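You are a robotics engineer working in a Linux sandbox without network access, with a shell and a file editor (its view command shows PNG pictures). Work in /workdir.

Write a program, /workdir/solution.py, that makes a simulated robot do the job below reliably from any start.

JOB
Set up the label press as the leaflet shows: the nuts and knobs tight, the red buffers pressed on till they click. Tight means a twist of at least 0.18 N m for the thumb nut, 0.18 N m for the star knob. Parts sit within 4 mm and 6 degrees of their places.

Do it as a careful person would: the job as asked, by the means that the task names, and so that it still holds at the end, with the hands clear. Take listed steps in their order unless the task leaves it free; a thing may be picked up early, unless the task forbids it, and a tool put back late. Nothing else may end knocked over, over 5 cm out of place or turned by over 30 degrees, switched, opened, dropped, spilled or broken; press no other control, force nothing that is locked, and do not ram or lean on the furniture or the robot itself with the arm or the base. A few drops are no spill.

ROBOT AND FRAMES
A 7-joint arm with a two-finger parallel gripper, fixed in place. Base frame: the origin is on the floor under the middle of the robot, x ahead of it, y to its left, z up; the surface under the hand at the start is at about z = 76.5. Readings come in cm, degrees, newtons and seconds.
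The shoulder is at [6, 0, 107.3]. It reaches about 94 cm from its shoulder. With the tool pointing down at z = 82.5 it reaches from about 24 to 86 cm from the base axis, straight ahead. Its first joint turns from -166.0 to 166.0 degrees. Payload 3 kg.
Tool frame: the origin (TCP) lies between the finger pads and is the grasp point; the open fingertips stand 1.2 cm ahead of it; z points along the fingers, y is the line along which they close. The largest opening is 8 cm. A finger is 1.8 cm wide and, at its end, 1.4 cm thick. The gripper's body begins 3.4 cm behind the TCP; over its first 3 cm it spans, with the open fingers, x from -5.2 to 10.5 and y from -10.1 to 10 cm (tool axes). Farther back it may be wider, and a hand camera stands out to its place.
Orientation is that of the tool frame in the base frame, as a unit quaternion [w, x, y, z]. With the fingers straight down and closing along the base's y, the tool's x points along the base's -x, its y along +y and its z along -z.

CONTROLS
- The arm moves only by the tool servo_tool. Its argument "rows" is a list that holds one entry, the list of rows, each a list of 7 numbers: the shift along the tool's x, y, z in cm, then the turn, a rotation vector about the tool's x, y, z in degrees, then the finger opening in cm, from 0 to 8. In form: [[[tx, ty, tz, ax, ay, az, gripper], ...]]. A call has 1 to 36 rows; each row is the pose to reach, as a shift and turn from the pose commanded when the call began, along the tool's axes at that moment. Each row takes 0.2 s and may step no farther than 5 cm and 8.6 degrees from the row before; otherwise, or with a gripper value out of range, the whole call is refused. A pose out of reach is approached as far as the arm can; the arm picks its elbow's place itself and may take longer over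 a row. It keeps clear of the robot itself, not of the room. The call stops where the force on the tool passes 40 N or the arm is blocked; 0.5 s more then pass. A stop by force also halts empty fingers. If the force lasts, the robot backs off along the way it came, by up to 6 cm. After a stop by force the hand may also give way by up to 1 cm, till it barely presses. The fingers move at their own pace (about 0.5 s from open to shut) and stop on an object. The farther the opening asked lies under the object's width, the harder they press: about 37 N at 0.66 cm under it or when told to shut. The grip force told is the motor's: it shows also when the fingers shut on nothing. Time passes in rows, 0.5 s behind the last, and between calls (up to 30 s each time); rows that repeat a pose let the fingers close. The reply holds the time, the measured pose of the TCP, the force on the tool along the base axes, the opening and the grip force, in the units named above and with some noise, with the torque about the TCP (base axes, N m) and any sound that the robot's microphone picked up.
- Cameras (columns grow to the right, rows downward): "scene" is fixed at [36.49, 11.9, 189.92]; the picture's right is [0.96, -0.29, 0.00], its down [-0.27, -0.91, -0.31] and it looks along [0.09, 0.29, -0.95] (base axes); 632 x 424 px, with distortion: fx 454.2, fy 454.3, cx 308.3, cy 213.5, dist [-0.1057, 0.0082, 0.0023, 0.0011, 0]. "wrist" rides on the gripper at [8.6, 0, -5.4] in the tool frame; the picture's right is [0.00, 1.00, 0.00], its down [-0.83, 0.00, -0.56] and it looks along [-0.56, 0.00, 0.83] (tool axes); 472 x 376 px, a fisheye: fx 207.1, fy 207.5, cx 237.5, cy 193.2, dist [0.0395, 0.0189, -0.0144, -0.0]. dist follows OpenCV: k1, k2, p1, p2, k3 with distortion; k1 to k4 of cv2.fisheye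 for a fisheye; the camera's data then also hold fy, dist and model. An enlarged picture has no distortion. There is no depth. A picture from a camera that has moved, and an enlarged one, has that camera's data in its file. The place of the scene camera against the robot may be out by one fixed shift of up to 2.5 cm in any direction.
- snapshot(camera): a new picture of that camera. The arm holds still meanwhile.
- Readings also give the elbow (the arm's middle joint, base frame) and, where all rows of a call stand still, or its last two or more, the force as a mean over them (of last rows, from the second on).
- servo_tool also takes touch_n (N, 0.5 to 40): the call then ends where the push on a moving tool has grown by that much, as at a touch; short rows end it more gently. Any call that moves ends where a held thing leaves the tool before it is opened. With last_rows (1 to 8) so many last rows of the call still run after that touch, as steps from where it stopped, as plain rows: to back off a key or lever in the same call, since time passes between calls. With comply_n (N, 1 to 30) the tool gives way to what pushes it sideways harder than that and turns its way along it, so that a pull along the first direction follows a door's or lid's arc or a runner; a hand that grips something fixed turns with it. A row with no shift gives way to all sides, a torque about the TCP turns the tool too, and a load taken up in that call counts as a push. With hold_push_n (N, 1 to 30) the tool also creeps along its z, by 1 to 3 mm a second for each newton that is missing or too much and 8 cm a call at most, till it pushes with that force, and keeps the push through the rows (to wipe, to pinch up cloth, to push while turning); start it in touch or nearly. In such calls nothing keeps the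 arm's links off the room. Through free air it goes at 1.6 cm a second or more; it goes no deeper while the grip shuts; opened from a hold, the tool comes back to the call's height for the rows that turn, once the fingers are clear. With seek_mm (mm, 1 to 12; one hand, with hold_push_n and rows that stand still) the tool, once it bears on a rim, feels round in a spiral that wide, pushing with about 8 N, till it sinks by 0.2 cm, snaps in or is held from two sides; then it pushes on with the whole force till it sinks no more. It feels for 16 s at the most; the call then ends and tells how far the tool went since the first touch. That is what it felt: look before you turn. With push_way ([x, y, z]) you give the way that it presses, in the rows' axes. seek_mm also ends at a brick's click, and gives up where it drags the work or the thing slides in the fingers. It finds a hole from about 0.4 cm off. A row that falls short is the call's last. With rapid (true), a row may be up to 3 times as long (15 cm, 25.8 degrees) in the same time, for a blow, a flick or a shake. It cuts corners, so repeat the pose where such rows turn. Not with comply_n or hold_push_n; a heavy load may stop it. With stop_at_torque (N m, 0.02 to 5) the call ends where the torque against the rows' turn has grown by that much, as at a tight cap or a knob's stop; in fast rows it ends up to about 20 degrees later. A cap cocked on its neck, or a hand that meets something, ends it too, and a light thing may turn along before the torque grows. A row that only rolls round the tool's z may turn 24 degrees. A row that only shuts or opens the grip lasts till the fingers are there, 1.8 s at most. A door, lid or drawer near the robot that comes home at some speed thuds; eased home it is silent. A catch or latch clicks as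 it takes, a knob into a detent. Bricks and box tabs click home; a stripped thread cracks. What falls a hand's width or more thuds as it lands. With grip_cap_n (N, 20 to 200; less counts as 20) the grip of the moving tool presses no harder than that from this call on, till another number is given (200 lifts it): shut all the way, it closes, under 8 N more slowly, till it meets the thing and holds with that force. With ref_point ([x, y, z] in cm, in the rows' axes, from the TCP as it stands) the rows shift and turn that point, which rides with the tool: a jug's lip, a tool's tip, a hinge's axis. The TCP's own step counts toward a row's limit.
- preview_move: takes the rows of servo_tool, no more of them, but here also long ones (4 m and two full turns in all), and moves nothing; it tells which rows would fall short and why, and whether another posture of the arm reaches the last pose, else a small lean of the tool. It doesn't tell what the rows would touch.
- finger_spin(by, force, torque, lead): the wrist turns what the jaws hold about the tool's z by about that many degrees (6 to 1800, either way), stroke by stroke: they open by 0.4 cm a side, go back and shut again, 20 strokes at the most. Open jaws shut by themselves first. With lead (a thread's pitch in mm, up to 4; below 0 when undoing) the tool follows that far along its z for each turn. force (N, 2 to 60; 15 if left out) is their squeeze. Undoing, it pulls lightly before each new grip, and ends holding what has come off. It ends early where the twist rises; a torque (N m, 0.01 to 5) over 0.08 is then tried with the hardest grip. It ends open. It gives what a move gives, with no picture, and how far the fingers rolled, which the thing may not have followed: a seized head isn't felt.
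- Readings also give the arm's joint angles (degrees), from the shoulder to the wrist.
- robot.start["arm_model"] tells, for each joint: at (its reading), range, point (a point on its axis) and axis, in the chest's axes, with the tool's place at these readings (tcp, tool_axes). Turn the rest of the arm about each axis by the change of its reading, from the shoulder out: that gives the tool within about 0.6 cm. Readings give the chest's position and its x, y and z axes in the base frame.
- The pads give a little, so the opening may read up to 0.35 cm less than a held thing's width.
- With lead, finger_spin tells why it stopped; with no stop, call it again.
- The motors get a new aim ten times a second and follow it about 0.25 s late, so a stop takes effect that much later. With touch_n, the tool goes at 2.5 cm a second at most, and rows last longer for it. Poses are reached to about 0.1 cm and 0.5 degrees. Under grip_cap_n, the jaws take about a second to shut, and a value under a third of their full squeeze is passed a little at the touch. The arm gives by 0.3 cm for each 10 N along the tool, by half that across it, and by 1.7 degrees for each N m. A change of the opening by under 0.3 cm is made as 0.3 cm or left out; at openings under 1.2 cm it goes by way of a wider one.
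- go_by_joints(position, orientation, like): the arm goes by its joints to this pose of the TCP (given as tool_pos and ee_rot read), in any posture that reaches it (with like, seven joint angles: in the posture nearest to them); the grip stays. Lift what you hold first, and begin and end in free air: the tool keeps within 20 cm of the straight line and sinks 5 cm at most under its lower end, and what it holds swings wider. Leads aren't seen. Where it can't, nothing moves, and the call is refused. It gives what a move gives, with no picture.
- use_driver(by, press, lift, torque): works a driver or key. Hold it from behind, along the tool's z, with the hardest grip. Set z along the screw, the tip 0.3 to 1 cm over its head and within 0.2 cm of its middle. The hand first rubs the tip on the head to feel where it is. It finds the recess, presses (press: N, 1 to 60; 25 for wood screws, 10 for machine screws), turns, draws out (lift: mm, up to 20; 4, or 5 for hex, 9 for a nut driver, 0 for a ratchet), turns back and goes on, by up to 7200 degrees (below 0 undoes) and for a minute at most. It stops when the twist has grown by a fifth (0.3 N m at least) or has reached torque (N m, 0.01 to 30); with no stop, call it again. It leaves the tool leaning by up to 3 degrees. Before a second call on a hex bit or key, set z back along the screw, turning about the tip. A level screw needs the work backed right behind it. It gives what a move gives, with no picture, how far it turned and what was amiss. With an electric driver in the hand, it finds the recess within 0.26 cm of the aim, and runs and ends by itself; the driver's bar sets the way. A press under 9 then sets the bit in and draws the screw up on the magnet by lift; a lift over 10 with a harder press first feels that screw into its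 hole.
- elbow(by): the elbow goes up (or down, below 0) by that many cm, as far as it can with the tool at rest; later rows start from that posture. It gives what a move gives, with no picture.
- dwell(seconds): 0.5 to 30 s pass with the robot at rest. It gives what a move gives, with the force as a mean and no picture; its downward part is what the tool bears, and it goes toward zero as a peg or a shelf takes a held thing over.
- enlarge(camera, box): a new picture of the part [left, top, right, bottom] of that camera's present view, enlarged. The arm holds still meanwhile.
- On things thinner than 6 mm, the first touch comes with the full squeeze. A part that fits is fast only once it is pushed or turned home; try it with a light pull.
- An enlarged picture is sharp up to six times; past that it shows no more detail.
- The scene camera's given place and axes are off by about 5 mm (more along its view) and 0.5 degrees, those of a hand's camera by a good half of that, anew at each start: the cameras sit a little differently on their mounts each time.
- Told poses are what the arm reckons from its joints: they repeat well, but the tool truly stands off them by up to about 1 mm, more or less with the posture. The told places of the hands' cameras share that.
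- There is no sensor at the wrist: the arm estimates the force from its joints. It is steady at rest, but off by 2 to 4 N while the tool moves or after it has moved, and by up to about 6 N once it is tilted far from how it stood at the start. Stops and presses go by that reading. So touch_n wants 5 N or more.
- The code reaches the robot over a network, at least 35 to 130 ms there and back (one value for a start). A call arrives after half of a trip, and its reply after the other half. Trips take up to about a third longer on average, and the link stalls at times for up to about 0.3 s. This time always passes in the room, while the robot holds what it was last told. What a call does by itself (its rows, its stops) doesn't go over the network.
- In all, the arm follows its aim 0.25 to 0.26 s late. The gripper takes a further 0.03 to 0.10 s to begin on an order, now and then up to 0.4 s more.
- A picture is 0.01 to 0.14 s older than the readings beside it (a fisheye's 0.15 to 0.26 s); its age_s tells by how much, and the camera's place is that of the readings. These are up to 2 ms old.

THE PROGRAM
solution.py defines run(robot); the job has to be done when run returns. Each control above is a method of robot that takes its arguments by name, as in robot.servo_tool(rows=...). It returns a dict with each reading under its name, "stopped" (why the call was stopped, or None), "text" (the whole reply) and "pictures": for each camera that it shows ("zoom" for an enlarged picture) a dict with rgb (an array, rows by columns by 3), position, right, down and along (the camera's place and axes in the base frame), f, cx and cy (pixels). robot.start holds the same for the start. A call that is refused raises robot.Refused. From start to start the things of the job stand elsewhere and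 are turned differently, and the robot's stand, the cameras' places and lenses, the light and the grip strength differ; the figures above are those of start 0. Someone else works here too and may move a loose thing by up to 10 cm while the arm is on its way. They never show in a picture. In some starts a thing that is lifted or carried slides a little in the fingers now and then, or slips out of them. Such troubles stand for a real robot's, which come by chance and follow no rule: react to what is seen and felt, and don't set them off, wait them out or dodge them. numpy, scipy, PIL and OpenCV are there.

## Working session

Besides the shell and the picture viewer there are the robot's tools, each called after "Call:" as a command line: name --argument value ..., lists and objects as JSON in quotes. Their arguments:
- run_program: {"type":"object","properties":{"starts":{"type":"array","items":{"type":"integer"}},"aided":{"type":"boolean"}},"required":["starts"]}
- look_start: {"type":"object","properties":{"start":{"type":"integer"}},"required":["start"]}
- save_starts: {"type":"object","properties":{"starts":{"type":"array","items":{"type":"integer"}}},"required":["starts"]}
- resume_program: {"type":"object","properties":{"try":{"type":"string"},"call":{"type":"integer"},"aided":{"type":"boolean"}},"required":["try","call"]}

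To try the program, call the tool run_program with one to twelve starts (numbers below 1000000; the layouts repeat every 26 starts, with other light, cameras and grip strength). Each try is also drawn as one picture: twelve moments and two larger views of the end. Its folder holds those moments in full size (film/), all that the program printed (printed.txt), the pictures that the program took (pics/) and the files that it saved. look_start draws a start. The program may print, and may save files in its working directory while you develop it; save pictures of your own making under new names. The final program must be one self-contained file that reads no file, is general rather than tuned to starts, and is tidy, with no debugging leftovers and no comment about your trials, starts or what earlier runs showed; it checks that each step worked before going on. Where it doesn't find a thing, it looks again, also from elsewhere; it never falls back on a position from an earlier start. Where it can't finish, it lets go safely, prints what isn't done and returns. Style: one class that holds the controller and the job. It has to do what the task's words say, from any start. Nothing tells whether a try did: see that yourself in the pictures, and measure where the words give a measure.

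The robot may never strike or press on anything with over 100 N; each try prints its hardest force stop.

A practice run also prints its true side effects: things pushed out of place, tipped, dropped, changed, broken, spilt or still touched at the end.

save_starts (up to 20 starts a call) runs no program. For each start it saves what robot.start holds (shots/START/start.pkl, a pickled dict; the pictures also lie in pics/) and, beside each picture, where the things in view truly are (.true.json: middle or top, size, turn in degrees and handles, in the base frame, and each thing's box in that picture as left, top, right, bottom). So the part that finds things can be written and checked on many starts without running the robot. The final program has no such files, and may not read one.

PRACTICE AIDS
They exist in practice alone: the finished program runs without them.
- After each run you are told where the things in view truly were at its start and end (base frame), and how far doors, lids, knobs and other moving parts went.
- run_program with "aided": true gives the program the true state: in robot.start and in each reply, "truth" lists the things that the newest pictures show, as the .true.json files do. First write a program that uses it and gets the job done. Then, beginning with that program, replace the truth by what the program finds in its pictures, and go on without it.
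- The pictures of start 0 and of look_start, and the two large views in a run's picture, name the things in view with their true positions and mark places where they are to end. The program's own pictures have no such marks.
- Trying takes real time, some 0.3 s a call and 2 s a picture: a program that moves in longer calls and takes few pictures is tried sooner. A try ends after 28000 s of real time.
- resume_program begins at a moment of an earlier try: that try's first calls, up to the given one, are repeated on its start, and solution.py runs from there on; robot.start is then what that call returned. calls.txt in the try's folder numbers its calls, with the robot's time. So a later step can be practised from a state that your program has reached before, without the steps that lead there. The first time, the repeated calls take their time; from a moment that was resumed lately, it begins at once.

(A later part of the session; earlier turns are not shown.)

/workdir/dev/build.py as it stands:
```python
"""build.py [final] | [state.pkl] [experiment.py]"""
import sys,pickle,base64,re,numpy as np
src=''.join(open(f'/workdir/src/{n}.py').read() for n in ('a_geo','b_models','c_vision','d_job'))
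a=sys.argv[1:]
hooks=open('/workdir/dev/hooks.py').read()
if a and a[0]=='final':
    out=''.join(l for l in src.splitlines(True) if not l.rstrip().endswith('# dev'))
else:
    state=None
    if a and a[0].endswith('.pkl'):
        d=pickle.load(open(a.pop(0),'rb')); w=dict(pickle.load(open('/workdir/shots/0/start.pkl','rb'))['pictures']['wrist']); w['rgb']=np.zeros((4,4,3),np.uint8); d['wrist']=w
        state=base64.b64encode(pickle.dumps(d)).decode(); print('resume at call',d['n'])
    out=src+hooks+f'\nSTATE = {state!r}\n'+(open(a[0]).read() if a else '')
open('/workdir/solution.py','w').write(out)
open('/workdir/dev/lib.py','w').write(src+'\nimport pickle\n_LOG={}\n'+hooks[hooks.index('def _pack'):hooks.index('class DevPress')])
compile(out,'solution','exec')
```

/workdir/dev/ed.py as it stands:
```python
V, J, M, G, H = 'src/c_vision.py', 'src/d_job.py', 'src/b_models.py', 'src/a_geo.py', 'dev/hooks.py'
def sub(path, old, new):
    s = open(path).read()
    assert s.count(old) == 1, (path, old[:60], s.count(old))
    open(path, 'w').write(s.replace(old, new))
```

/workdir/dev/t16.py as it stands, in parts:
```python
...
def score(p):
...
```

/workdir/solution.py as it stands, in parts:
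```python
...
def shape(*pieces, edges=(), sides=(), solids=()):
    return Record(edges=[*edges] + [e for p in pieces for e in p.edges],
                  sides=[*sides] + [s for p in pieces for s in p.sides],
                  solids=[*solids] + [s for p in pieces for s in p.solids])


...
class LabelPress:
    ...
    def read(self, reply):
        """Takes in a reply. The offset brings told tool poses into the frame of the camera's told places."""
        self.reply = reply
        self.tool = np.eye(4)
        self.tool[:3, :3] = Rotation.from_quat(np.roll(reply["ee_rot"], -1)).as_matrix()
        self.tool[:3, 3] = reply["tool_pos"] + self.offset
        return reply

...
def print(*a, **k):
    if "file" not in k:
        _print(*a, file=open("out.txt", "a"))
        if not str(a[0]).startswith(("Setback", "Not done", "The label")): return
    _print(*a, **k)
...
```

```bash
cd /workdir && export OMP_NUM_THREADS=1 OPENBLAS_NUM_THREADS=1 && cat runs/029_start132/log.txt | head -40 | cut -c1-260
```

```text
133 preview_move {'rows': 13} -> every row is in reach
134 servo_tool {'rows': 14} -> time: 278.5 | tool_pos: [86.7, 23.37, 92.89] | ee_rot: [0.004, 0.993, -0.007, 0.121] | force: [-1.0, 0.8, 0.9] | mean force: [-0.84, 0.31, 1.16] | torque: [-0.06, -0.07, -0.14] | width: 7.98 | grip_force: 0.1 | joint angles: [9.8
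135 enlarge {'camera': 'wrist', 'box': [111, 0, 361, 250]} -> 1.18 times; it has an f, cx and cy of its own
136 servo_tool {'rows': 3} -> time: 288.6 | tool_pos: [86.69, 23.38, 92.9] | ee_rot: [0.004, 0.993, -0.007, 0.121] | force: [-1.1, 0.7, 0.9] | mean force: [-1.11, 0.8, 0.84] | torque: [-0.05, -0.06, -0.13] | width: 0.0 | grip_force: 33.3 | joint angles: [9.8, 
137 preview_move {'rows': 10} -> every row is in reach
138 servo_tool {'rows': 11} -> time: 291.6 | tool_pos: [91.66, 24.86, 79.82] | ee_rot: [-0.051, 0.925, 0.12, 0.356] | force: [-1.5, -0.1, 1.8] | torque: [-0.18, 0.21, -0.18] | width: 0.0 | grip_force: 33.9 | joint angles: [8.5, 82.1, 14.8, 42.2, -29.9, 15.4, -
139 servo_tool {'rows': 9, 'touch_n': 6} -> time: 293.6 | tool_pos: [91.68, 24.92, 79.01] | ee_rot: [-0.047, 0.925, 0.122, 0.358] | force: [-2.0, -0.6, 2.4] | torque: [-0.06, 0.15, -0.08] | width: 0.0 | grip_force: 33.1 | joint angles: [9.2, 84.4, 14.5, 39.2, 
140 servo_tool {'rows': 26, 'hold_push_n': 7, 'push_way': [-0.6731742603024131, -0.00040164574844986367, 0.7394837753101764]} -> time: 299.4 | tool_pos: [81.73, 24.91, 76.41] | ee_rot: [-0.045, 0.926, 0.122, 0.353] | force: [0.5, -0.5, 5.8] | torque: [0.1, 0.4
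141 servo_tool {'rows': 6} -> time: 301.2 | tool_pos: [81.64, 24.85, 80.11] | ee_rot: [-0.044, 0.925, 0.122, 0.356] | force: [-1.9, 0.9, 1.2] | torque: [-0.18, 0.15, -0.33] | width: 0.0 | grip_force: 33.1 | joint angles: [19.4, 58.4, -7.5, 85.1, -37.4, -6.9, -
142 servo_tool {'rows': 3} -> time: 302.8 | tool_pos: [81.64, 24.85, 80.11] | ee_rot: [-0.044, 0.926, 0.122, 0.356] | force: [-2.1, 1.0, 1.1] | mean force: [-1.84, 0.82, 1.3] | torque: [-0.2, 0.14, -0.31] | width: 7.98 | grip_force: 0.0 | joint angles: [19.4, 
143 preview_move {'rows': 8} -> every row is in reach
144 servo_tool {'rows': 9} -> time: 305.7 | tool_pos: [77.04, 21.52, 92.77] | ee_rot: [-0.016, 0.984, 0.13, 0.12] | force: [-1.1, 1.0, 1.2] | mean force: [-1.31, 0.77, 1.3] | torque: [-0.06, -0.04, -0.14] | width: 7.98 | grip_force: 0.0 | joint angles: [-5.1, 
145 enlarge {'camera': 'wrist', 'box': [111, 0, 361, 250]} -> 1.18 times; it has an f, cx and cy of its own
146 servo_tool {'rows': 2} -> time: 316.1 | tool_pos: [77.06, 21.51, 93.73] | ee_rot: [-0.016, 0.984, 0.129, 0.12] | force: [-1.1, 1.1, 1.1] | torque: [-0.23, 0.06, -0.13] | width: 7.98 | grip_force: 0.0 | joint angles: [-5.4, 39.0, 27.0, 90.5, -24.9, 41.9, -1
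147 preview_move {'rows': 7} -> every row is in reach
148 servo_tool {'rows': 8} -> time: 318.6 | tool_pos: [70.17, 19.65, 99.17] | ee_rot: [-0.016, 0.984, 0.129, 0.12] | force: [-0.9, 0.0, 1.3] | mean force: [-1.22, 0.3, 1.59] | torque: [0.03, 0.07, -0.08] | width: 7.98 | grip_force: 0.1 | joint angles: [-11.0, 
149 enlarge {'camera': 'wrist', 'box': [111, 0, 361, 250]} -> 1.18 times; it has an f, cx and cy of its own
150 preview_move {'rows': 9} -> every row is in reach
151 servo_tool {'rows': 10} -> time: 323.2 | tool_pos: [87.45, 22.49, 92.84] | ee_rot: [-0.016, 0.984, 0.13, 0.12] | force: [-1.9, -0.2, 0.9] | mean force: [-1.21, 0.15, 1.01] | torque: [0.0, -0.13, -0.08] | width: 7.98 | grip_force: 0.1 | joint angles: [5.3, 
152 enlarge {'camera': 'wrist', 'box': [111, 0, 361, 250]} -> 1.18 times; it has an f, cx and cy of its own
153 servo_tool {'rows': 2} -> time: 334.2 | tool_pos: [87.44, 22.5, 93.79] | ee_rot: [-0.016, 0.984, 0.13, 0.12] | force: [-1.7, 0.4, 0.5] | torque: [0.1, -0.03, 0.07] | width: 7.98 | grip_force: 0.1 | joint angles: [5.4, 64.5, 23.5, 43.2, -23.6, 61.6, -172.5]
154 preview_move {'rows': 7} -> every row is in reach
155 servo_tool {'rows': 8} -> time: 336.6 | tool_pos: [80.58, 20.67, 99.14] | ee_rot: [-0.018, 0.984, 0.129, 0.122] | force: [-0.5, 0.9, 1.8] | mean force: [-1.13, 0.9, 1.62] | torque: [-0.02, 0.12, -0.06] | width: 7.98 | grip_force: 0.0 | joint angles: [-4.4,
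156 enlarge {'camera': 'wrist', 'box': [111, 0, 361, 250]} -> 1.18 times; it has an f, cx and cy of its own
157 preview_move {'rows': 7} -> every row is in reach
158 servo_tool {'rows': 8} -> time: 340.9 | tool_pos: [87.48, 22.48, 92.79] | ee_rot: [-0.014, 0.984, 0.13, 0.122] | force: [-2.2, 1.2, 2.5] | mean force: [-1.39, 0.96, 2.17] | torque: [-0.11, -0.12, -0.05] | width: 7.98 | grip_force: 0.0 | joint angles: [5.2,
159 enlarge {'camera': 'wrist', 'box': [111, 0, 361, 250]} -> 1.18 times; it has an f, cx and cy of its own
160 servo_tool {'rows': 2} -> time: 352.3 | tool_pos: [87.49, 22.48, 93.84] | ee_rot: [-0.014, 0.984, 0.13, 0.123] | force: [-0.7, 0.2, 2.2] | torque: [0.0, 0.02, -0.1] | width: 7.98 | grip_force: 0.0 | joint angles: [5.2, 64.2, 23.6, 43.8, -24.0, 61.1, -172.4
161 preview_move {'rows': 7} -> every row is in reach
162 servo_tool {'rows': 8} -> time: 354.7 | tool_pos: [80.67, 20.6, 99.16] | ee_rot: [-0.016, 0.984, 0.129, 0.119] | force: [-0.9, 0.8, 0.4] | mean force: [-1.2, 0.29, 0.95] | torque: [-0.04, -0.04, -0.16] | width: 7.98 | grip_force: 0.1 | joint angles: [-4.4,
163 enlarge {'camera': 'wrist', 'box': [111, 0, 361, 250]} -> 1.18 times; it has an f, cx and cy of its own
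164 preview_move {'rows': 7} -> every row is in reach
165 servo_tool {'rows': 8} -> time: 359.0 | tool_pos: [87.48, 22.48, 92.83] | ee_rot: [-0.018, 0.984, 0.13, 0.121] | force: [-0.2, 0.8, 1.6] | mean force: [-0.37, 0.72, 1.47] | torque: [-0.07, 0.03, 0.19] | width: 7.98 | grip_force: 0.1 | joint angles: [5.0, 6
166 enlarge {'camera': 'wrist', 'box': [111, 0, 361, 250]} -> 1.18 times; it has an f, cx and cy of its own
167 servo_tool {'rows': 2} -> time: 369.8 | tool_pos: [87.48, 22.51, 93.86] | ee_rot: [-0.018, 0.984, 0.13, 0.121] | force: [-1.1, 0.3, 1.4] | torque: [-0.02, -0.01, -0.16] | width: 7.98 | grip_force: 0.0 | joint angles: [5.1, 64.5, 23.9, 43.4, -23.9, 61.4, -1
168 preview_move {'rows': 7} -> every row is in reach
169 servo_tool {'rows': 8} -> time: 372.2 | tool_pos: [80.64, 20.67, 99.1] | ee_rot: [-0.015, 0.984, 0.13, 0.12] | force: [-1.0, 0.9, 1.7] | mean force: [-1.6, 0.71, 1.75] | torque: [-0.02, 0.03, -0.08] | width: 7.98 | grip_force: 0.0 | joint angles: [-4.4, 41
170 enlarge {'camera': 'wrist', 'box': [111, 0, 361, 250]} -> 1.18 times; it has an f, cx and cy of its own
171 preview_move {'rows': 7} -> every row is in reach
172 servo_tool {'rows': 8} -> time: 376.4 | tool_pos: [87.42, 22.45, 92.86] | ee_rot: [-0.017, 0.984, 0.13, 0.123] | force: [-0.6, 0.1, 0.5] | mean force: [-0.09, 0.1, 0.76] | torque: [0.03, 0.05, -0.06] | width: 7.98 | grip_force: 0.1 | joint angles: [4.8, 64
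```

```bash
cd /workdir && export OMP_NUM_THREADS=1 OPENBLAS_NUM_THREADS=1 && cp -r src src_bak_029 && python3 dev/build.py final && awk 'length>120{print FILENAME": "FNR": "length}' solution.py; python3 -m py_compile solution.py && wc -l solution.py && grep -n "# dev\|print(\|open(\|pickle\|truth" solution.py; head -30 solution.py; python3 -m pyflakes solution.py 2>&1 | head
```

```text
solution.py: 875: 123
1910 solution.py
1885:                print("Setback:", trouble)
1906:        print("Not done: " + ", ".join(left) if left else "The label press is set up.")
import contextlib
import functools
import itertools
from types import SimpleNamespace as Record

import cv2
import numpy as np
from scipy.spatial import ConvexHull
from scipy.spatial.transform import Rotation

# ---------------------------------------------------------------- frames
# Lengths are in cm and angles in degrees. A pose is a 4 x 4 matrix.


def pose(shift=(0, 0, 0), turn=(0, 0, 0)):
    out = np.eye(4)
    out[:3, :3] = Rotation.from_rotvec(turn, degrees=True).as_matrix()
    out[:3, 3] = shift
    return out


def upright(x, y, z, yaw=0.0):
    return pose((x, y, z), (0, 0, yaw))


def inverse(T):
    out = np.eye(4)
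    out[:3, :3] = T[:3, :3].T
    out[:3, 3] = -T[:3, :3].T @ T[:3, 3]
    return out
python3.13: No module named pyflakes
```

```bash
cd /workdir && sed -n 850,905p solution.py
```

```text
        unlike[cover] = -0.5
        if set(thing.part.key) & set(part.colours):
            like[cover & coloured(top, thing.part.colours)] *= 0.3
        beyond &= ~shadow(top, thing.part.solids, thing.T)
    like[beyond] *= 0.1
    return np.pad(np.where(like > 0, like, unlike[..., None])[1:-1, 1:-1], ((1, 1), (1, 1), (0, 0)))


def find_propped(part, tops, known, floor, screens, hints, random):
    """The pose in which a part fits pictures from several sides best, however it lies among the known things.

    A crowd of random poses climbs toward the part's colours; the best of them are then fitted to the edges,
    and the very best is jolted and fitted again and again.
    """
    relief, scores = relief_of(known, floor), [likeness(top, part, known) for top in tops]
    zones = np.arange(100) % len(part.zones)
    cloud = np.array([random.choice(part.zones[zone]) for zone in zones]) - part.middle
    largest, scale = np.prod(np.sort(cloud.std(0))[1:]), 0.2 + part.size.max() / 15

    def rate(clouds, by_area=False):
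        gaps = clouds[..., 2] - relief[map_cells(clouds)]
        merits = -1.5 * (gaps < -0.25).mean(-1)
        for top, score in zip(tops, scores):
            at = cells(top, clouds)
            column, row = np.moveaxis(np.rint(at).astype(int).clip(0, top.size[0] - 1), -1, 0)
            votes, spread = score[row, column, zones[:at.shape[-2]]].mean(-1), (at - at.mean(-2, keepdims=True)) * top.cell
            if by_area:
                area = np.sqrt(np.linalg.det(spread.swapaxes(-1, -2) @ spread / len(cloud)).clip(0))
                votes = (votes + 0.3 * votes.clip(0) * area / largest) / 1.3
            merits = merits + votes / len(tops)
        return merits

    width = tops[0].size[0] * tops[0].cell
    spots = (*tops[0].corner, floor) + random.random((200000, 3)) * (width, width, 9)
    spots = spots[np.argsort(-rate(spots[:, None]) - 0.1 * random.random(len(spots)))[:2000]]
    turns = Rotation.from_quat(random.normal(size=(len(spots), 4))).as_matrix()
    merits = np.full(len(spots), -9.0)
    for step in np.geomspace(1, 0.06, 90):
        new_spots = spots + step * scale * random.normal(size=spots.shape)
        new_turns = Rotation.from_rotvec(0.5 * step * random.normal(size=spots.shape)).as_matrix() @ turns
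        new_merits = rate(new_spots[:, None] + cloud @ new_turns.swapaxes(1, 2), True)
        better = new_merits > merits
        spots[better], turns[better], merits[better] = new_spots[better], new_turns[better], new_merits[better]
        keep = np.argsort(-merits)[:max(30, int(0.95 * len(spots)))]
        spots, turns, merits = spots[keep], turns[keep], merits[keep]

    def fittest(poses, best, roughness=0.0):
        for T in poses:
            reaches = np.geomspace(max(0.5, random.random() * roughness), 0.1, 5)
            seen = fit([top.view for top in tops], part.shape, T, [scale] * 3 + [10] * 3, reaches, screens=screens)
            colour = np.clip(0.35 + rate(apply(seen.T, cloud + part.middle)), 0, 1)
            unlikely = seen.T[2, 2] < -0.5 and not part.overturns
            seen.merit = seen.support * min(1, seen.found / 70) * colour * (1 - 0.3 * unlikely) + 0.03 * seen.T[2, 2]
            best = max(best, seen, key=lambda fitted: fitted.merit)
        return best
```

```bash
cd /workdir && export OMP_NUM_THREADS=1 OPENBLAS_NUM_THREADS=1 && python3 - <<'E'
import sys; sys.path.insert(0,'dev')
from ed import *
sub(V, """            votes, spread = score[row, column, zones[:at.shape[-2]]].mean(-1), (at - at.mean(-2, keepdims=True)) * top.cell
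            if by_area:
""", """            votes = score[row, column, zones[:at.shape[-2]]].mean(-1)
            if by_area:
                spread = (at - at.mean(-2, keepdims=True)) * top.cell
""")
E
python3 dev/build.py final && awk 'length>120{print FILENAME": "FNR": "length}' solution.py; python3 -m py_compile solution.py && python3 - <<'E'
import ast,sys
src=open('/workdir/solution.py').read()
t=ast.parse(src)
# unused top-level names / methods
names=set()
for n in ast.walk(t):
    if isinstance(n,ast.Name) and isinstance(n.ctx,ast.Load): names.add(n.id)
    if isinstance(n,ast.Attribute): names.add(n.attr)
for n in t.body:
    if isinstance(n,(ast.FunctionDef,ast.ClassDef)):
        if n.name not in names: print('unused',n.name)
        if isinstance(n,ast.ClassDef):
            for m in n.body:
                if isinstance(m,ast.FunctionDef) and m.name not in names: print('unused method',m.name)
    elif isinstance(n,ast.Assign):
        for tg in ast.walk(n.targets[0]):
            if isinstance(tg,ast.Name) and tg.id not in names: print('unused',tg.id)
# undefined names
import builtins,symtable
def walk(tb):
    for s in tb.get_symbols():
        if s.is_global() and s.is_referenced() and not hasattr(builtins,s.get_name()) and s.get_name() not in top: print('undefined',s.get_name(),tb.get_name())
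    for c in tb.get_children(): walk(c)
st=symtable.symtable(src,'s','exec'); top={s.get_name() for s in st.get_symbols() if s.is_assigned() or s.is_imported() or s.is_namespace()}
walk(st)
E
md5sum solution.py; cp solution.py final_030.py
```

```text
unused method __init__
unused run
89e8f4efacf89f6e0b37edb97a691f0b  solution.py
```

Call:
run_program --starts '[16,17,18,19,20,21,22,23,24,25]'

```text
start 16: the program ran to its end; ended at 1440 s after 657 calls; force stops 0; side effects: none; picture: runs/030_start16/film.png
truly, at the start (base frame, cm): bearing block middle [51.7, 25.8, 76.0], turned 50.0 degrees; bearing strap middle [64.2, 30.4, 75.0], turned 0.0 degrees; guide peg middle [65.6, 48.9, 77.2], turned 23.0 degrees; bearing block middle [80.7, 27.8, 76.0], turned -13.0 degrees; bearing strap middle [60.8, 15.7, 75.0], turned 135.0 degrees; guide peg middle [58.1, 28.6, 77.2], turned 173.0 degrees; hinge arm middle [8.1, 69.5, 76.4], turned -47.0 degrees; label platen middle [55.6, 36.1, 75.3], turned -153.0 degrees; label screen middle [19.9, 80.3, 75.3], turned -52.0 degrees; screen clamp middle [-3.1, 65.6, 75.0], turned -53.0 degrees; label squeegee middle [77.6, 14.7, 77.2], turned -125.0 degrees; sealed ink pot middle [53.3, 55.5, 76.6], turned -150.0 degrees; thumb nut middle [65.4, 21.1, 75.2], turned 47.0 degrees; rubber buffer middle [57.5, 23.1, 75.4], turned -147.0 degrees; thumb nut middle [40.6, 23.2, 75.2], turned 105.0 degrees; rubber buffer middle [71.3, 19.5, 75.4], turned -38.0 degrees
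truly, at the end (base frame, cm): bearing block middle [47.3, 49.5, 78.0], turned 135.0 degrees; bearing strap middle [35.3, 61.6, 80.0], turned -45.0 degrees; guide peg middle [22.7, 52.2, 77.8], turned 53.0 degrees; bearing block middle [35.3, 61.5, 78.0], turned -45.0 degrees; bearing strap middle [47.4, 49.5, 80.0], turned 135.0 degrees; guide peg middle [38.0, 36.9, 77.8], turned -171.0 degrees; hinge arm middle [39.5, 53.6, 79.6], turned -45.0 degrees; label screen middle [32.5, 46.8, 79.1], turned -46.0 degrees; screen clamp middle [37.9, 52.0, 80.4], turned -46.0 degrees; label squeegee middle [43.2, 35.9, 79.2], turned -134.0 degrees; sealed ink pot middle [21.7, 57.4, 78.6], turned -120.0 degrees; thumb nut middle [48.7, 50.9, 81.2], turned 52.0 degrees; thumb nut middle [36.7, 62.9, 81.2], turned 175.0 degrees; star knob middle [40.3, 49.5, 81.8], turned -18.0 degrees; star knob middle [35.4, 54.5, 81.8], turned 89.0 degrees; peg stand middle [67.9, 37.5, 75.4], turned -45.0 degrees
The label press is set up.

start 17: the program ran to its end; ended at 1593 s after 733 calls; force stops 3, the hardest at 40 N; side effects: none; picture: runs/030_start17/film.png
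truly, at the start (base frame, cm): bearing block middle [68.0, -8.4, 76.0], turned -88.0 degrees; bearing strap middle [67.8, 38.1, 75.0], turned 105.0 degrees; guide peg middle [60.9, 38.3, 75.2], turned 135.0 degrees; bearing block middle [61.8, 6.8, 76.0], turned 127.0 degrees; bearing strap middle [79.1, 0.8, 75.0], turned 139.0 degrees; guide peg middle [69.2, 4.3, 77.2], turned -124.0 degrees; hinge arm middle [15.6, 56.1, 76.4], turned -40.0 degrees; label platen middle [62.6, 21.6, 75.3], turned -126.0 degrees; label screen middle [24.4, 75.6, 75.3], turned 55.0 degrees; screen clamp middle [13.3, 44.8, 75.0], turned -72.0 degrees; label squeegee middle [88.5, 15.1, 77.2], turned 108.0 degrees; sealed ink pot middle [54.2, 49.9, 76.6], turned 80.0 degrees; thumb nut middle [57.2, 13.9, 75.2], turned -97.0 degrees; rubber buffer middle [57.4, 2.0, 75.4], turned 123.0 degrees; thumb nut middle [34.4, 20.4, 75.2], turned 134.0 degrees; rubber buffer middle [75.3, 8.3, 75.4], turned -170.0 degrees
truly, at the end (base frame, cm): bearing block middle [54.5, 35.3, 78.0], turned -45.0 degrees; bearing strap middle [42.4, 47.4, 80.0], turned 135.0 degrees; guide peg middle [29.8, 38.0, 77.8], turned 132.0 degrees; bearing block middle [42.4, 47.4, 78.0], turned 135.0 degrees; bearing strap middle [54.4, 35.4, 80.0], turned 135.0 degrees; guide peg middle [45.2, 22.7, 77.8], turned -93.0 degrees; hinge arm middle [46.6, 39.4, 79.6], turned -45.0 degrees; label screen middle [39.6, 32.6, 79.1], turned -45.0 degrees; screen clamp middle [44.9, 37.9, 80.4], turned -45.0 degrees; label squeegee middle [50.4, 21.8, 79.2], turned 45.0 degrees; sealed ink pot middle [28.8, 43.1, 78.6], turned 95.0 degrees; thumb nut middle [55.8, 36.7, 81.2], turned 31.0 degrees; thumb nut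 middle [43.8, 48.7, 81.2], turned 141.0 degrees; star knob middle [42.5, 40.3, 81.8], turned -46.0 degrees; star knob middle [47.5, 35.4, 81.8], turned -158.0 degrees; peg stand middle [75.0, 23.3, 75.4], turned -45.0 degrees
Setback: the block is not where it was
The label press is set up.

start 18: the program ran to its end; ended at 1611 s after 718 calls; force stops 0; side effects: none; picture: runs/030_start18/film.png
truly, at the start (base frame, cm): bearing block middle [43.9, 25.0, 76.0], turned -25.0 degrees; bearing strap middle [32.7, 20.0, 75.0], turned -72.0 degrees; guide peg middle [41.4, 57.1, 77.2], turned 161.0 degrees; bearing block middle [69.7, 43.7, 76.0], turned 111.0 degrees; bearing strap middle [50.0, 11.6, 75.0], turned -100.0 degrees; guide peg middle [47.3, 54.3, 77.2], turned 51.0 degrees; hinge arm middle [2.1, 67.5, 76.4], turned -44.0 degrees; label platen middle [55.3, 31.4, 75.3], turned -56.0 degrees; label screen middle [19.8, 83.8, 75.3], turned 2.0 degrees; screen clamp middle [-2.8, 60.5, 75.0], turned -25.0 degrees; label squeegee middle [65.9, 17.9, 77.2], turned -67.0 degrees; sealed ink pot middle [77.0, 32.8, 76.6], turned -163.0 degrees; thumb nut middle [73.3, 15.0, 75.2], turned 59.0 degrees; rubber buffer middle [76.0, 41.3, 75.4], turned 49.0 degrees; thumb nut middle [63.9, 10.1, 75.2], turned -59.0 degrees; rubber buffer middle [43.7, 17.3, 75.4], turned -109.0 degrees
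truly, at the end (base frame, cm): bearing block middle [43.8, 45.9, 78.0], turned -45.0 degrees; bearing strap middle [31.9, 57.9, 80.0], turned -45.0 degrees; guide peg middle [19.2, 48.7, 77.8], turned -176.0 degrees; bearing block middle [31.8, 58.0, 78.0], turned -45.0 degrees; bearing strap middle [43.9, 46.0, 80.0], turned -45.0 degrees; guide peg middle [34.5, 33.3, 77.8], turned 7.0 degrees; hinge arm middle [35.9, 50.1, 79.6], turned -45.0 degrees; label screen middle [29.1, 43.2, 79.1], turned -46.0 degrees; screen clamp middle [34.3, 48.5, 80.4], turned -45.0 degrees; label squeegee middle [39.7, 32.3, 79.2], turned 45.0 degrees; sealed ink pot middle [18.2, 53.8, 78.6], turned -117.0 degrees; thumb nut middle [45.2, 47.3, 81.2], turned -105.0 degrees; thumb nut middle [33.2, 59.3, 81.2], turned 91.0 degrees; star knob middle [31.9, 51.0, 81.8], turned -142.0 degrees; star knob middle [36.8, 46.0, 81.8], turned 70.0 degrees; peg stand middle [64.3, 33.9, 75.4], turned -45.0 degrees
Setback: the block is not where it was
Setback: the block slipped out of the fingers
Setback: the block has turned in the fingers
The label press is set up.

start 19: the program ran to its end; ended at 266 s after 105 calls; force stops 0; side effects: none; picture: runs/030_start19/film.png
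truly, at the start (base frame, cm): bearing block middle [91.7, -22.8, 76.0], turned -8.0 degrees; bearing strap middle [53.5, -26.1, 75.0], turned 73.0 degrees; guide peg middle [75.2, 11.4, 75.2], turned 103.0 degrees; bearing block middle [43.7, -30.4, 76.0], turned -133.0 degrees; bearing strap middle [66.4, -34.7, 75.0], turned -70.0 degrees; guide peg middle [80.8, -32.6, 77.2], turned 3.0 degrees; hinge arm middle [52.7, 36.0, 76.4], turned -82.0 degrees; label platen middle [65.4, -23.4, 75.3], turned -120.0 degrees; label screen middle [74.1, 41.4, 75.3], turned -6.0 degrees; screen clamp middle [42.3, 49.7, 75.0], turned 97.0 degrees; label squeegee middle [79.9, -18.1, 77.2], turned 87.0 degrees; sealed ink pot middle [55.1, -42.0, 76.6], turned 145.0 degrees; thumb nut middle [65.7, -43.9, 75.2], turned 26.0 degrees; rubber buffer middle [73.9, -42.3, 75.4], turned -147.0 degrees; thumb nut middle [45.0, -19.9, 75.2], turned -151.0 degrees; rubber buffer middle [51.2, -19.8, 75.4], turned 15.0 degrees
truly, at the end (base frame, cm): bearing block middle [91.7, -22.8, 76.0], turned -8.0 degrees; bearing strap middle [53.5, -26.1, 75.0], turned 73.0 degrees; guide peg middle [75.2, 11.4, 75.2], turned 103.0 degrees; bearing block middle [68.5, -3.6, 78.0], turned -90.0 degrees; bearing strap middle [66.4, -34.7, 75.0], turned -70.0 degrees; guide peg middle [80.8, -32.6, 77.2], turned 3.0 degrees; hinge arm middle [52.7, 36.0, 76.4], turned -82.0 degrees; label platen middle [65.4, -23.4, 75.3], turned -120.0 degrees; label screen middle [74.1, 41.4, 75.3], turned -6.0 degrees; screen clamp middle [42.3, 49.7, 75.0], turned 97.0 degrees; label squeegee middle [79.9, -18.1, 77.2], turned 87.0 degrees; sealed ink pot middle [55.1, -42.0, 76.6], turned 145.0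 degrees; thumb nut middle [65.7, -43.9, 75.2], turned 26.0 degrees; rubber buffer middle [73.9, -42.3, 75.4], turned -147.0 degrees; thumb nut middle [45.0, -19.9, 75.2], turned -151.0 degrees; rubber buffer middle [51.2, -19.8, 75.4], turned 15.0 degrees
Setback: the block can't be taken where it lies
Setback: the block can't be taken where it lies
Setback: the block can't be taken where it lies
Setback: the block can't be taken where it lies
Setback: the block can't be taken where it lies
Setback: the block can't be taken where it lies
Not done: block, arm, strap, strap, nut, nut, platen, buffer, buffer, peg, peg, screen, clamp, knob, knob, pot, squeegee

start 20: the program ran to its end; ended at 1791 s after 783 calls; force stops 0; side effects: none; picture: runs/030_start20/film.png
truly, at the start (base frame, cm): bearing block middle [60.0, 9.6, 76.0], turned -174.0 degrees; bearing strap middle [60.1, 21.8, 75.0], turned 134.0 degrees; guide peg middle [56.3, 47.1, 77.2], turned -133.0 degrees; bearing block middle [62.7, 2.8, 76.0], turned -51.0 degrees; bearing strap middle [50.8, 17.1, 75.0], turned 82.0 degrees; guide peg middle [70.5, 19.8, 75.2], turned -46.0 degrees; hinge arm middle [8.8, 59.9, 76.4], turned -45.0 degrees; label platen middle [73.9, 4.6, 75.3], turned 144.0 degrees; label screen middle [22.7, 71.3, 75.3], turned 48.0 degrees; screen clamp middle [2.7, 54.0, 75.0], turned -41.0 degrees; label squeegee middle [85.6, 30.7, 77.2], turned -116.0 degrees; sealed ink pot middle [78.5, 34.7, 76.6], turned -64.0 degrees; thumb nut middle [53.6, 1.3, 75.2], turned -94.0 degrees; rubber buffer middle [55.5, 23.5, 75.4], turned 127.0 degrees; thumb nut middle [77.6, 12.6, 75.2], turned -88.0 degrees; rubber buffer middle [50.3, 8.5, 75.4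], turned -7.0 degrees
truly, at the end (base frame, cm): bearing block middle [38.9, 50.9, 78.0], turned -45.0 degrees; bearing strap middle [50.9, 38.9, 80.0], turned 135.0 degrees; guide peg middle [41.6, 26.3, 77.8], turned -179.0 degrees; bearing block middle [50.9, 38.9, 78.0], turned -45.0 degrees; bearing strap middle [38.8, 50.9, 80.0], turned 135.0 degrees; guide peg middle [26.2, 41.6, 77.8], turned 11.0 degrees; hinge arm middle [43.0, 43.0, 79.6], turned -45.0 degrees; label screen middle [36.0, 36.2, 79.1], turned -46.0 degrees; screen clamp middle [41.4, 41.3, 80.4], turned -46.0 degrees; label squeegee middle [46.9, 25.4, 79.2], turned 46.0 degrees; sealed ink pot middle [25.3, 46.7, 78.6], turned -19.0 degrees; thumb nut middle [40.2, 52.3, 81.2], turned -21.0 degrees; thumb nut middle [52.2, 40.3, 81.2], turned -59.0 degrees; star knob middle [39.0, 43.9, 81.8], turned 129.0 degrees; star knob middle [43.9, 38.9, 81.8], turned 115.0 degrees; peg stand middle [70.7, 26.8, 75.4], turned -52.0 degrees
Setback: the block is not where it was
The label press is set up.

start 21: the program ran to its end; ended at 1521 s after 666 calls; force stops 0; side effects: none; picture: runs/030_start21/film.png
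truly, at the start (base frame, cm): bearing block middle [46.5, 16.7, 76.0], turned -25.0 degrees; bearing strap middle [61.6, -8.5, 75.0], turned 162.0 degrees; guide peg middle [63.9, 37.5, 77.2], turned 177.0 degrees; bearing block middle [55.2, 6.3, 76.0], turned 100.0 degrees; bearing strap middle [74.4, -0.1, 75.0], turned -42.0 degrees; guide peg middle [40.4, 4.9, 77.2], turned 169.0 degrees; hinge arm middle [5.2, 54.8, 76.4], turned -50.0 degrees; label platen middle [80.3, 33.2, 75.3], turned 137.0 degrees; label screen middle [20.5, 74.6, 75.3], turned 155.0 degrees; screen clamp middle [0.5, 45.8, 75.0], turned 116.0 degrees; label squeegee middle [54.6, 41.5, 77.2], turned -5.0 degrees; sealed ink pot middle [55.4, 25.7, 76.6], turned 7.0 degrees; thumb nut middle [65.9, -4.0, 75.2], turned 137.0 degrees; rubber buffer middle [54.0, -8.8, 75.4], turned 157.0 degrees; thumb nut middle [64.8, 16.1, 75.2], turned -70.0 degrees; rubber buffer middle [63.6, 7.1, 75.4], turned 93.0 degrees
truly, at the end (base frame, cm): bearing block middle [35.4, 47.3, 78.0], turned -45.0 degrees; bearing strap middle [35.3, 47.4, 80.0], turned -45.0 degrees; guide peg middle [22.7, 38.0, 77.8], turned -154.0 degrees; bearing block middle [47.4, 35.4, 78.0], turned 135.0 degrees; bearing strap middle [47.5, 35.3, 80.0], turned -45.0 degrees; guide peg middle [38.1, 22.7, 77.8], turned -162.0 degrees; hinge arm middle [39.6, 39.5, 79.6], turned -45.0 degrees; label screen middle [32.7, 32.6, 79.1], turned -45.0 degrees; screen clamp middle [38.0, 37.8, 80.4], turned 135.0 degrees; label squeegee middle [43.2, 21.7, 79.2], turned 45.0 degrees; sealed ink pot middle [21.9, 43.3, 78.6], turned 22.0 degrees; thumb nut middle [48.7, 36.7, 81.2], turned 178.0 degrees; thumb nut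 middle [36.7, 48.7, 81.2], turned -29.0 degrees; star knob middle [40.5, 35.4, 81.8], turned 160.0 degrees; star knob middle [35.5, 40.4, 81.8], turned 60.0 degrees; peg stand middle [67.9, 23.3, 75.4], turned -45.0 degrees
The label press is set up.

start 22: the program ran to its end; ended at 1476 s after 674 calls; force stops 0; side effects: none; picture: runs/030_start22/film.png
truly, at the start (base frame, cm): bearing block middle [9.2, -45.5, 76.0], turned -143.0 degrees; bearing strap middle [-3.4, -54.3, 75.0], turned -127.0 degrees; guide peg middle [12.7, -72.7, 77.2], turned 3.0 degrees; bearing block middle [6.6, -71.6, 76.0], turned 141.0 degrees; bearing strap middle [32.6, -71.5, 75.0], turned 41.0 degrees; guide peg middle [5.7, -39.1, 77.2], turned 101.0 degrees; hinge arm middle [59.3, -4.1, 76.4], turned -133.0 degrees; label platen middle [20.2, -58.1, 75.3], turned -141.0 degrees; label screen middle [84.2, -21.4, 75.3], turned 7.0 degrees; screen clamp middle [41.2, -6.0, 75.0], turned 48.0 degrees; label squeegee middle [38.2, -69.7, 77.2], turned 151.0 degrees; sealed ink pot middle [12.7, -54.4, 76.6], turned -75.0 degrees; thumb nut middle [17.1, -48.5, 75.2], turned 18.0 degrees; rubber buffer middle [10.6, -39.4, 75.4], turned 124.0 degrees; thumb nut middle [14.9, -42.0, 75.2], turned 98.0 degrees; rubber buffer middle [4.0, -57.7, 75.4], turned 20.0 degrees
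truly, at the end (base frame, cm): bearing block middle [50.9, -31.8, 78.0], turned -135.0 degrees; bearing strap middle [38.9, -43.9, 80.0], turned -135.0 degrees; guide peg middle [41.6, -19.2, 77.8], turned 62.0 degrees; bearing block middle [38.8, -43.9, 78.0], turned -135.0 degrees; bearing strap middle [50.9, -31.8, 80.0], turned -135.0 degrees; guide peg middle [26.2, -34.6, 77.8], turned 124.0 degrees; hinge arm middle [42.9, -36.1, 79.6], turned -135.0 degrees; label screen middle [36.0, -29.2, 79.1], turned -135.0 degrees; screen clamp middle [41.3, -34.5, 80.4], turned 45.0 degrees; label squeegee middle [25.3, -39.7, 79.2], turned -45.0 degrees; sealed ink pot middle [46.8, -18.3, 78.6], turned -16.0 degrees; thumb nut middle [40.2, -45.2, 81.2], turned 54.0 degrees; thumb nut middle [52.3, -33.2, 81.2], turned 177.0 degrees; star knob middle [43.8, -32.0, 81.8], turned 101.0 degrees; star knob middle [38.9, -37.0, 81.8], turned -23.0 degrees; peg stand middle [26.9, -64.3, 75.4], turned -135.0 degrees
The label press is set up.

start 23: the program ran to its end; ended at 1486 s after 663 calls; force stops 0; side effects: none; picture: runs/030_start23/film.png
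truly, at the start (base frame, cm): bearing block middle [33.8, 59.6, 76.0], turned 49.0 degrees; bearing strap middle [42.9, 12.4, 75.0], turned -62.0 degrees; guide peg middle [50.9, 51.3, 77.2], turned -69.0 degrees; bearing block middle [41.3, 21.1, 76.0], turned 24.0 degrees; bearing strap middle [52.6, 4.4, 75.0], turned -157.0 degrees; guide peg middle [52.5, 45.2, 77.2], turned -144.0 degrees; hinge arm middle [-2.8, 63.5, 76.4], turned -44.0 degrees; label platen middle [52.6, 28.9, 75.3], turned -47.0 degrees; label screen middle [15.4, 74.9, 75.3], turned 2.0 degrees; screen clamp middle [1.7, 45.4, 75.0], turned 122.0 degrees; label squeegee middle [74.7, 30.8, 77.2], turned -134.0 degrees; sealed ink pot middle [73.8, 40.7, 76.6], turned -51.0 degrees; thumb nut middle [59.3, 20.1, 75.2], turned 149.0 degrees; rubber buffer middle [70.2, 21.3, 75.4], turned 116.0 degrees; thumb nut middle [43.6, 28.1, 75.2], turned 99.0 degrees; rubber buffer middle [34.3, 13.3, 75.4], turned -86.0 degrees
truly, at the end (base frame, cm): bearing block middle [28.2, 54.5, 78.0], turned 135.0 degrees; bearing strap middle [40.4, 42.4, 80.0], turned -45.0 degrees; guide peg middle [15.6, 45.2, 77.8], turned -34.0 degrees; bearing block middle [40.3, 42.4, 78.0], turned -45.0 degrees; bearing strap middle [28.3, 54.5, 80.0], turned -45.0 degrees; guide peg middle [31.1, 29.8, 77.8], turned -160.0 degrees; hinge arm middle [32.4, 46.5, 79.6], turned -45.0 degrees; label screen middle [25.4, 39.8, 79.2], turned -46.0 degrees; screen clamp middle [30.8, 44.9, 80.4], turned 135.0 degrees; label squeegee middle [36.1, 28.8, 79.2], turned -135.0 degrees; sealed ink pot middle [14.8, 50.4, 78.6], turned -6.0 degrees; thumb nut middle [41.6, 43.8, 81.2], turned -177.0 degrees; thumb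 nut middle [29.6, 55.8, 81.2], turned -129.0 degrees; star knob middle [28.3, 47.4, 81.8], turned 51.0 degrees; star knob middle [33.3, 42.5, 81.8], turned -7.0 degrees; peg stand middle [60.8, 30.4, 75.4], turned -45.0 degrees
The label press is set up.

start 24: the program ran to its end; ended at 1649 s after 772 calls; force stops 0; side effects: none; picture: runs/030_start24/film.png
truly, at the start (base frame, cm): bearing block middle [63.9, 36.2, 76.0], turned -153.0 degrees; bearing strap middle [63.8, -11.2, 75.0], turned -135.0 degrees; guide peg middle [53.3, 17.4, 77.2], turned -38.0 degrees; bearing block middle [84.0, 12.4, 76.0], turned -46.0 degrees; bearing strap middle [60.6, 1.8, 75.0], turned -136.0 degrees; guide peg middle [87.0, 19.4, 77.2], turned 74.0 degrees; hinge arm middle [15.1, 54.0, 76.4], turned -45.0 degrees; label platen middle [69.4, 19.6, 75.3], turned -46.0 degrees; label screen middle [28.4, 67.7, 75.3], turned -56.0 degrees; screen clamp middle [1.7, 53.4, 75.0], turned 161.0 degrees; label squeegee middle [64.0, 6.4, 77.2], turned 132.0 degrees; sealed ink pot middle [52.1, 6.6, 76.6], turned 55.0 degrees; thumb nut middle [58.7, -3.9, 75.2], turned 120.0 degrees; rubber buffer middle [46.1, 7.8, 75.4], turned -129.0 degrees; thumb nut middle [74.2, 5.9, 75.2], turned -109.0 degrees; rubber buffer middle [74.6, -2.4, 75.4], turned -99.0 degrees
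truly, at the end (base frame, cm): bearing block middle [42.4, 47.3, 78.0], turned -45.0 degrees; bearing strap middle [54.4, 35.4, 80.0], turned -45.0 degrees; guide peg middle [45.2, 22.7, 77.8], turned -34.0 degrees; bearing block middle [54.4, 35.3, 78.0], turned -45.0 degrees; bearing strap middle [42.5, 47.4, 80.0], turned 135.0 degrees; guide peg middle [29.8, 38.0, 77.8], turned 162.0 degrees; hinge arm middle [46.6, 39.4, 79.6], turned -45.0 degrees; label screen middle [39.7, 32.6, 79.1], turned -45.0 degrees; screen clamp middle [45.0, 37.9, 80.4], turned 135.0 degrees; label squeegee middle [50.3, 21.7, 79.2], turned -135.0 degrees; sealed ink pot middle [28.9, 43.2, 78.6], turned 115.0 degrees; thumb nut middle [43.8, 48.7, 81.2], turned 163.0 degrees; thumb nut middle [55.8, 36.7, 81.2], turned -78.0 degrees; star knob middle [47.5, 35.4, 81.8], turned 95.0 degrees; star knob middle [42.5, 40.3, 81.8], turned -80.0 degrees; peg stand middle [75.0, 23.3, 75.4], turned -45.0 degrees
Setback: the block slipped out of the fingers
Setback: the block slipped out of the fingers
Setback: the block slipped out of the fingers
Setback: the strap slipped out of the fingers
The label press is set up.

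start 25: the program ran to its end; ended at 1498 s after 675 calls; force stops 0; side effects: none; picture: runs/030_start25/film.png
truly, at the start (base frame, cm): bearing block middle [68.4, 17.8, 76.0], turned -93.0 degrees; bearing strap middle [55.8, 21.1, 75.0], turned 45.0 degrees; guide peg middle [49.7, 4.4, 77.2], turned 86.0 degrees; bearing block middle [49.2, 51.4, 76.0], turned 132.0 degrees; bearing strap middle [61.3, 14.1, 75.0], turned -38.0 degrees; guide peg middle [61.9, 7.5, 77.2], turned 128.0 degrees; hinge arm middle [6.7, 58.7, 76.4], turned -49.0 degrees; label platen middle [60.5, 27.2, 75.3], turned -45.0 degrees; label screen middle [13.7, 83.2, 75.3], turned -19.0 degrees; screen clamp middle [15.5, 36.2, 75.0], turned -38.0 degrees; label squeegee middle [55.9, 1.7, 77.2], turned -107.0 degrees; sealed ink pot middle [72.5, 36.3, 76.6], turned -131.0 degrees; thumb nut middle [78.4, 20.5, 75.2], turned -47.0 degrees; rubber buffer middle [71.1, 3.8, 75.4], turned 117.0 degrees; thumb nut middle [49.5, 14.4, 75.2], turned 171.0 degrees; rubber buffer middle [47.1, 8.0, 75.4], turned 63.0 degrees
truly, at the end (base frame, cm): bearing block middle [47.4, 42.4, 78.0], turned -45.0 degrees; bearing strap middle [47.4, 42.4, 80.0], turned 135.0 degrees; guide peg middle [22.7, 45.1, 77.8], turned 146.0 degrees; bearing block middle [35.3, 54.4, 78.0], turned 135.0 degrees; bearing strap middle [35.4, 54.5, 80.0], turned -45.0 degrees; guide peg middle [38.1, 29.8, 77.8], turned 157.0 degrees; hinge arm middle [39.6, 46.4, 79.6], turned -45.0 degrees; label screen middle [32.6, 39.7, 79.1], turned -46.0 degrees; screen clamp middle [38.0, 44.9, 80.4], turned -46.0 degrees; label squeegee middle [43.2, 28.8, 79.2], turned -135.0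 degrees; sealed ink pot middle [21.9, 50.4, 78.6], turned -85.0 degrees; thumb nut middle [48.7, 43.8, 81.2], turned -22.0 degrees; thumb nut middle [36.7, 55.8, 81.2], turned -118.0 degrees; star knob middle [40.4, 42.4, 81.8], turned -92.0 degrees; star knob middle [35.5, 47.4, 81.8], turned -121.0 degrees; peg stand middle [67.9, 30.4, 75.4], turned -45.0 degrees
Setback: the screen slipped out of the fingers
The label press is set up.
```

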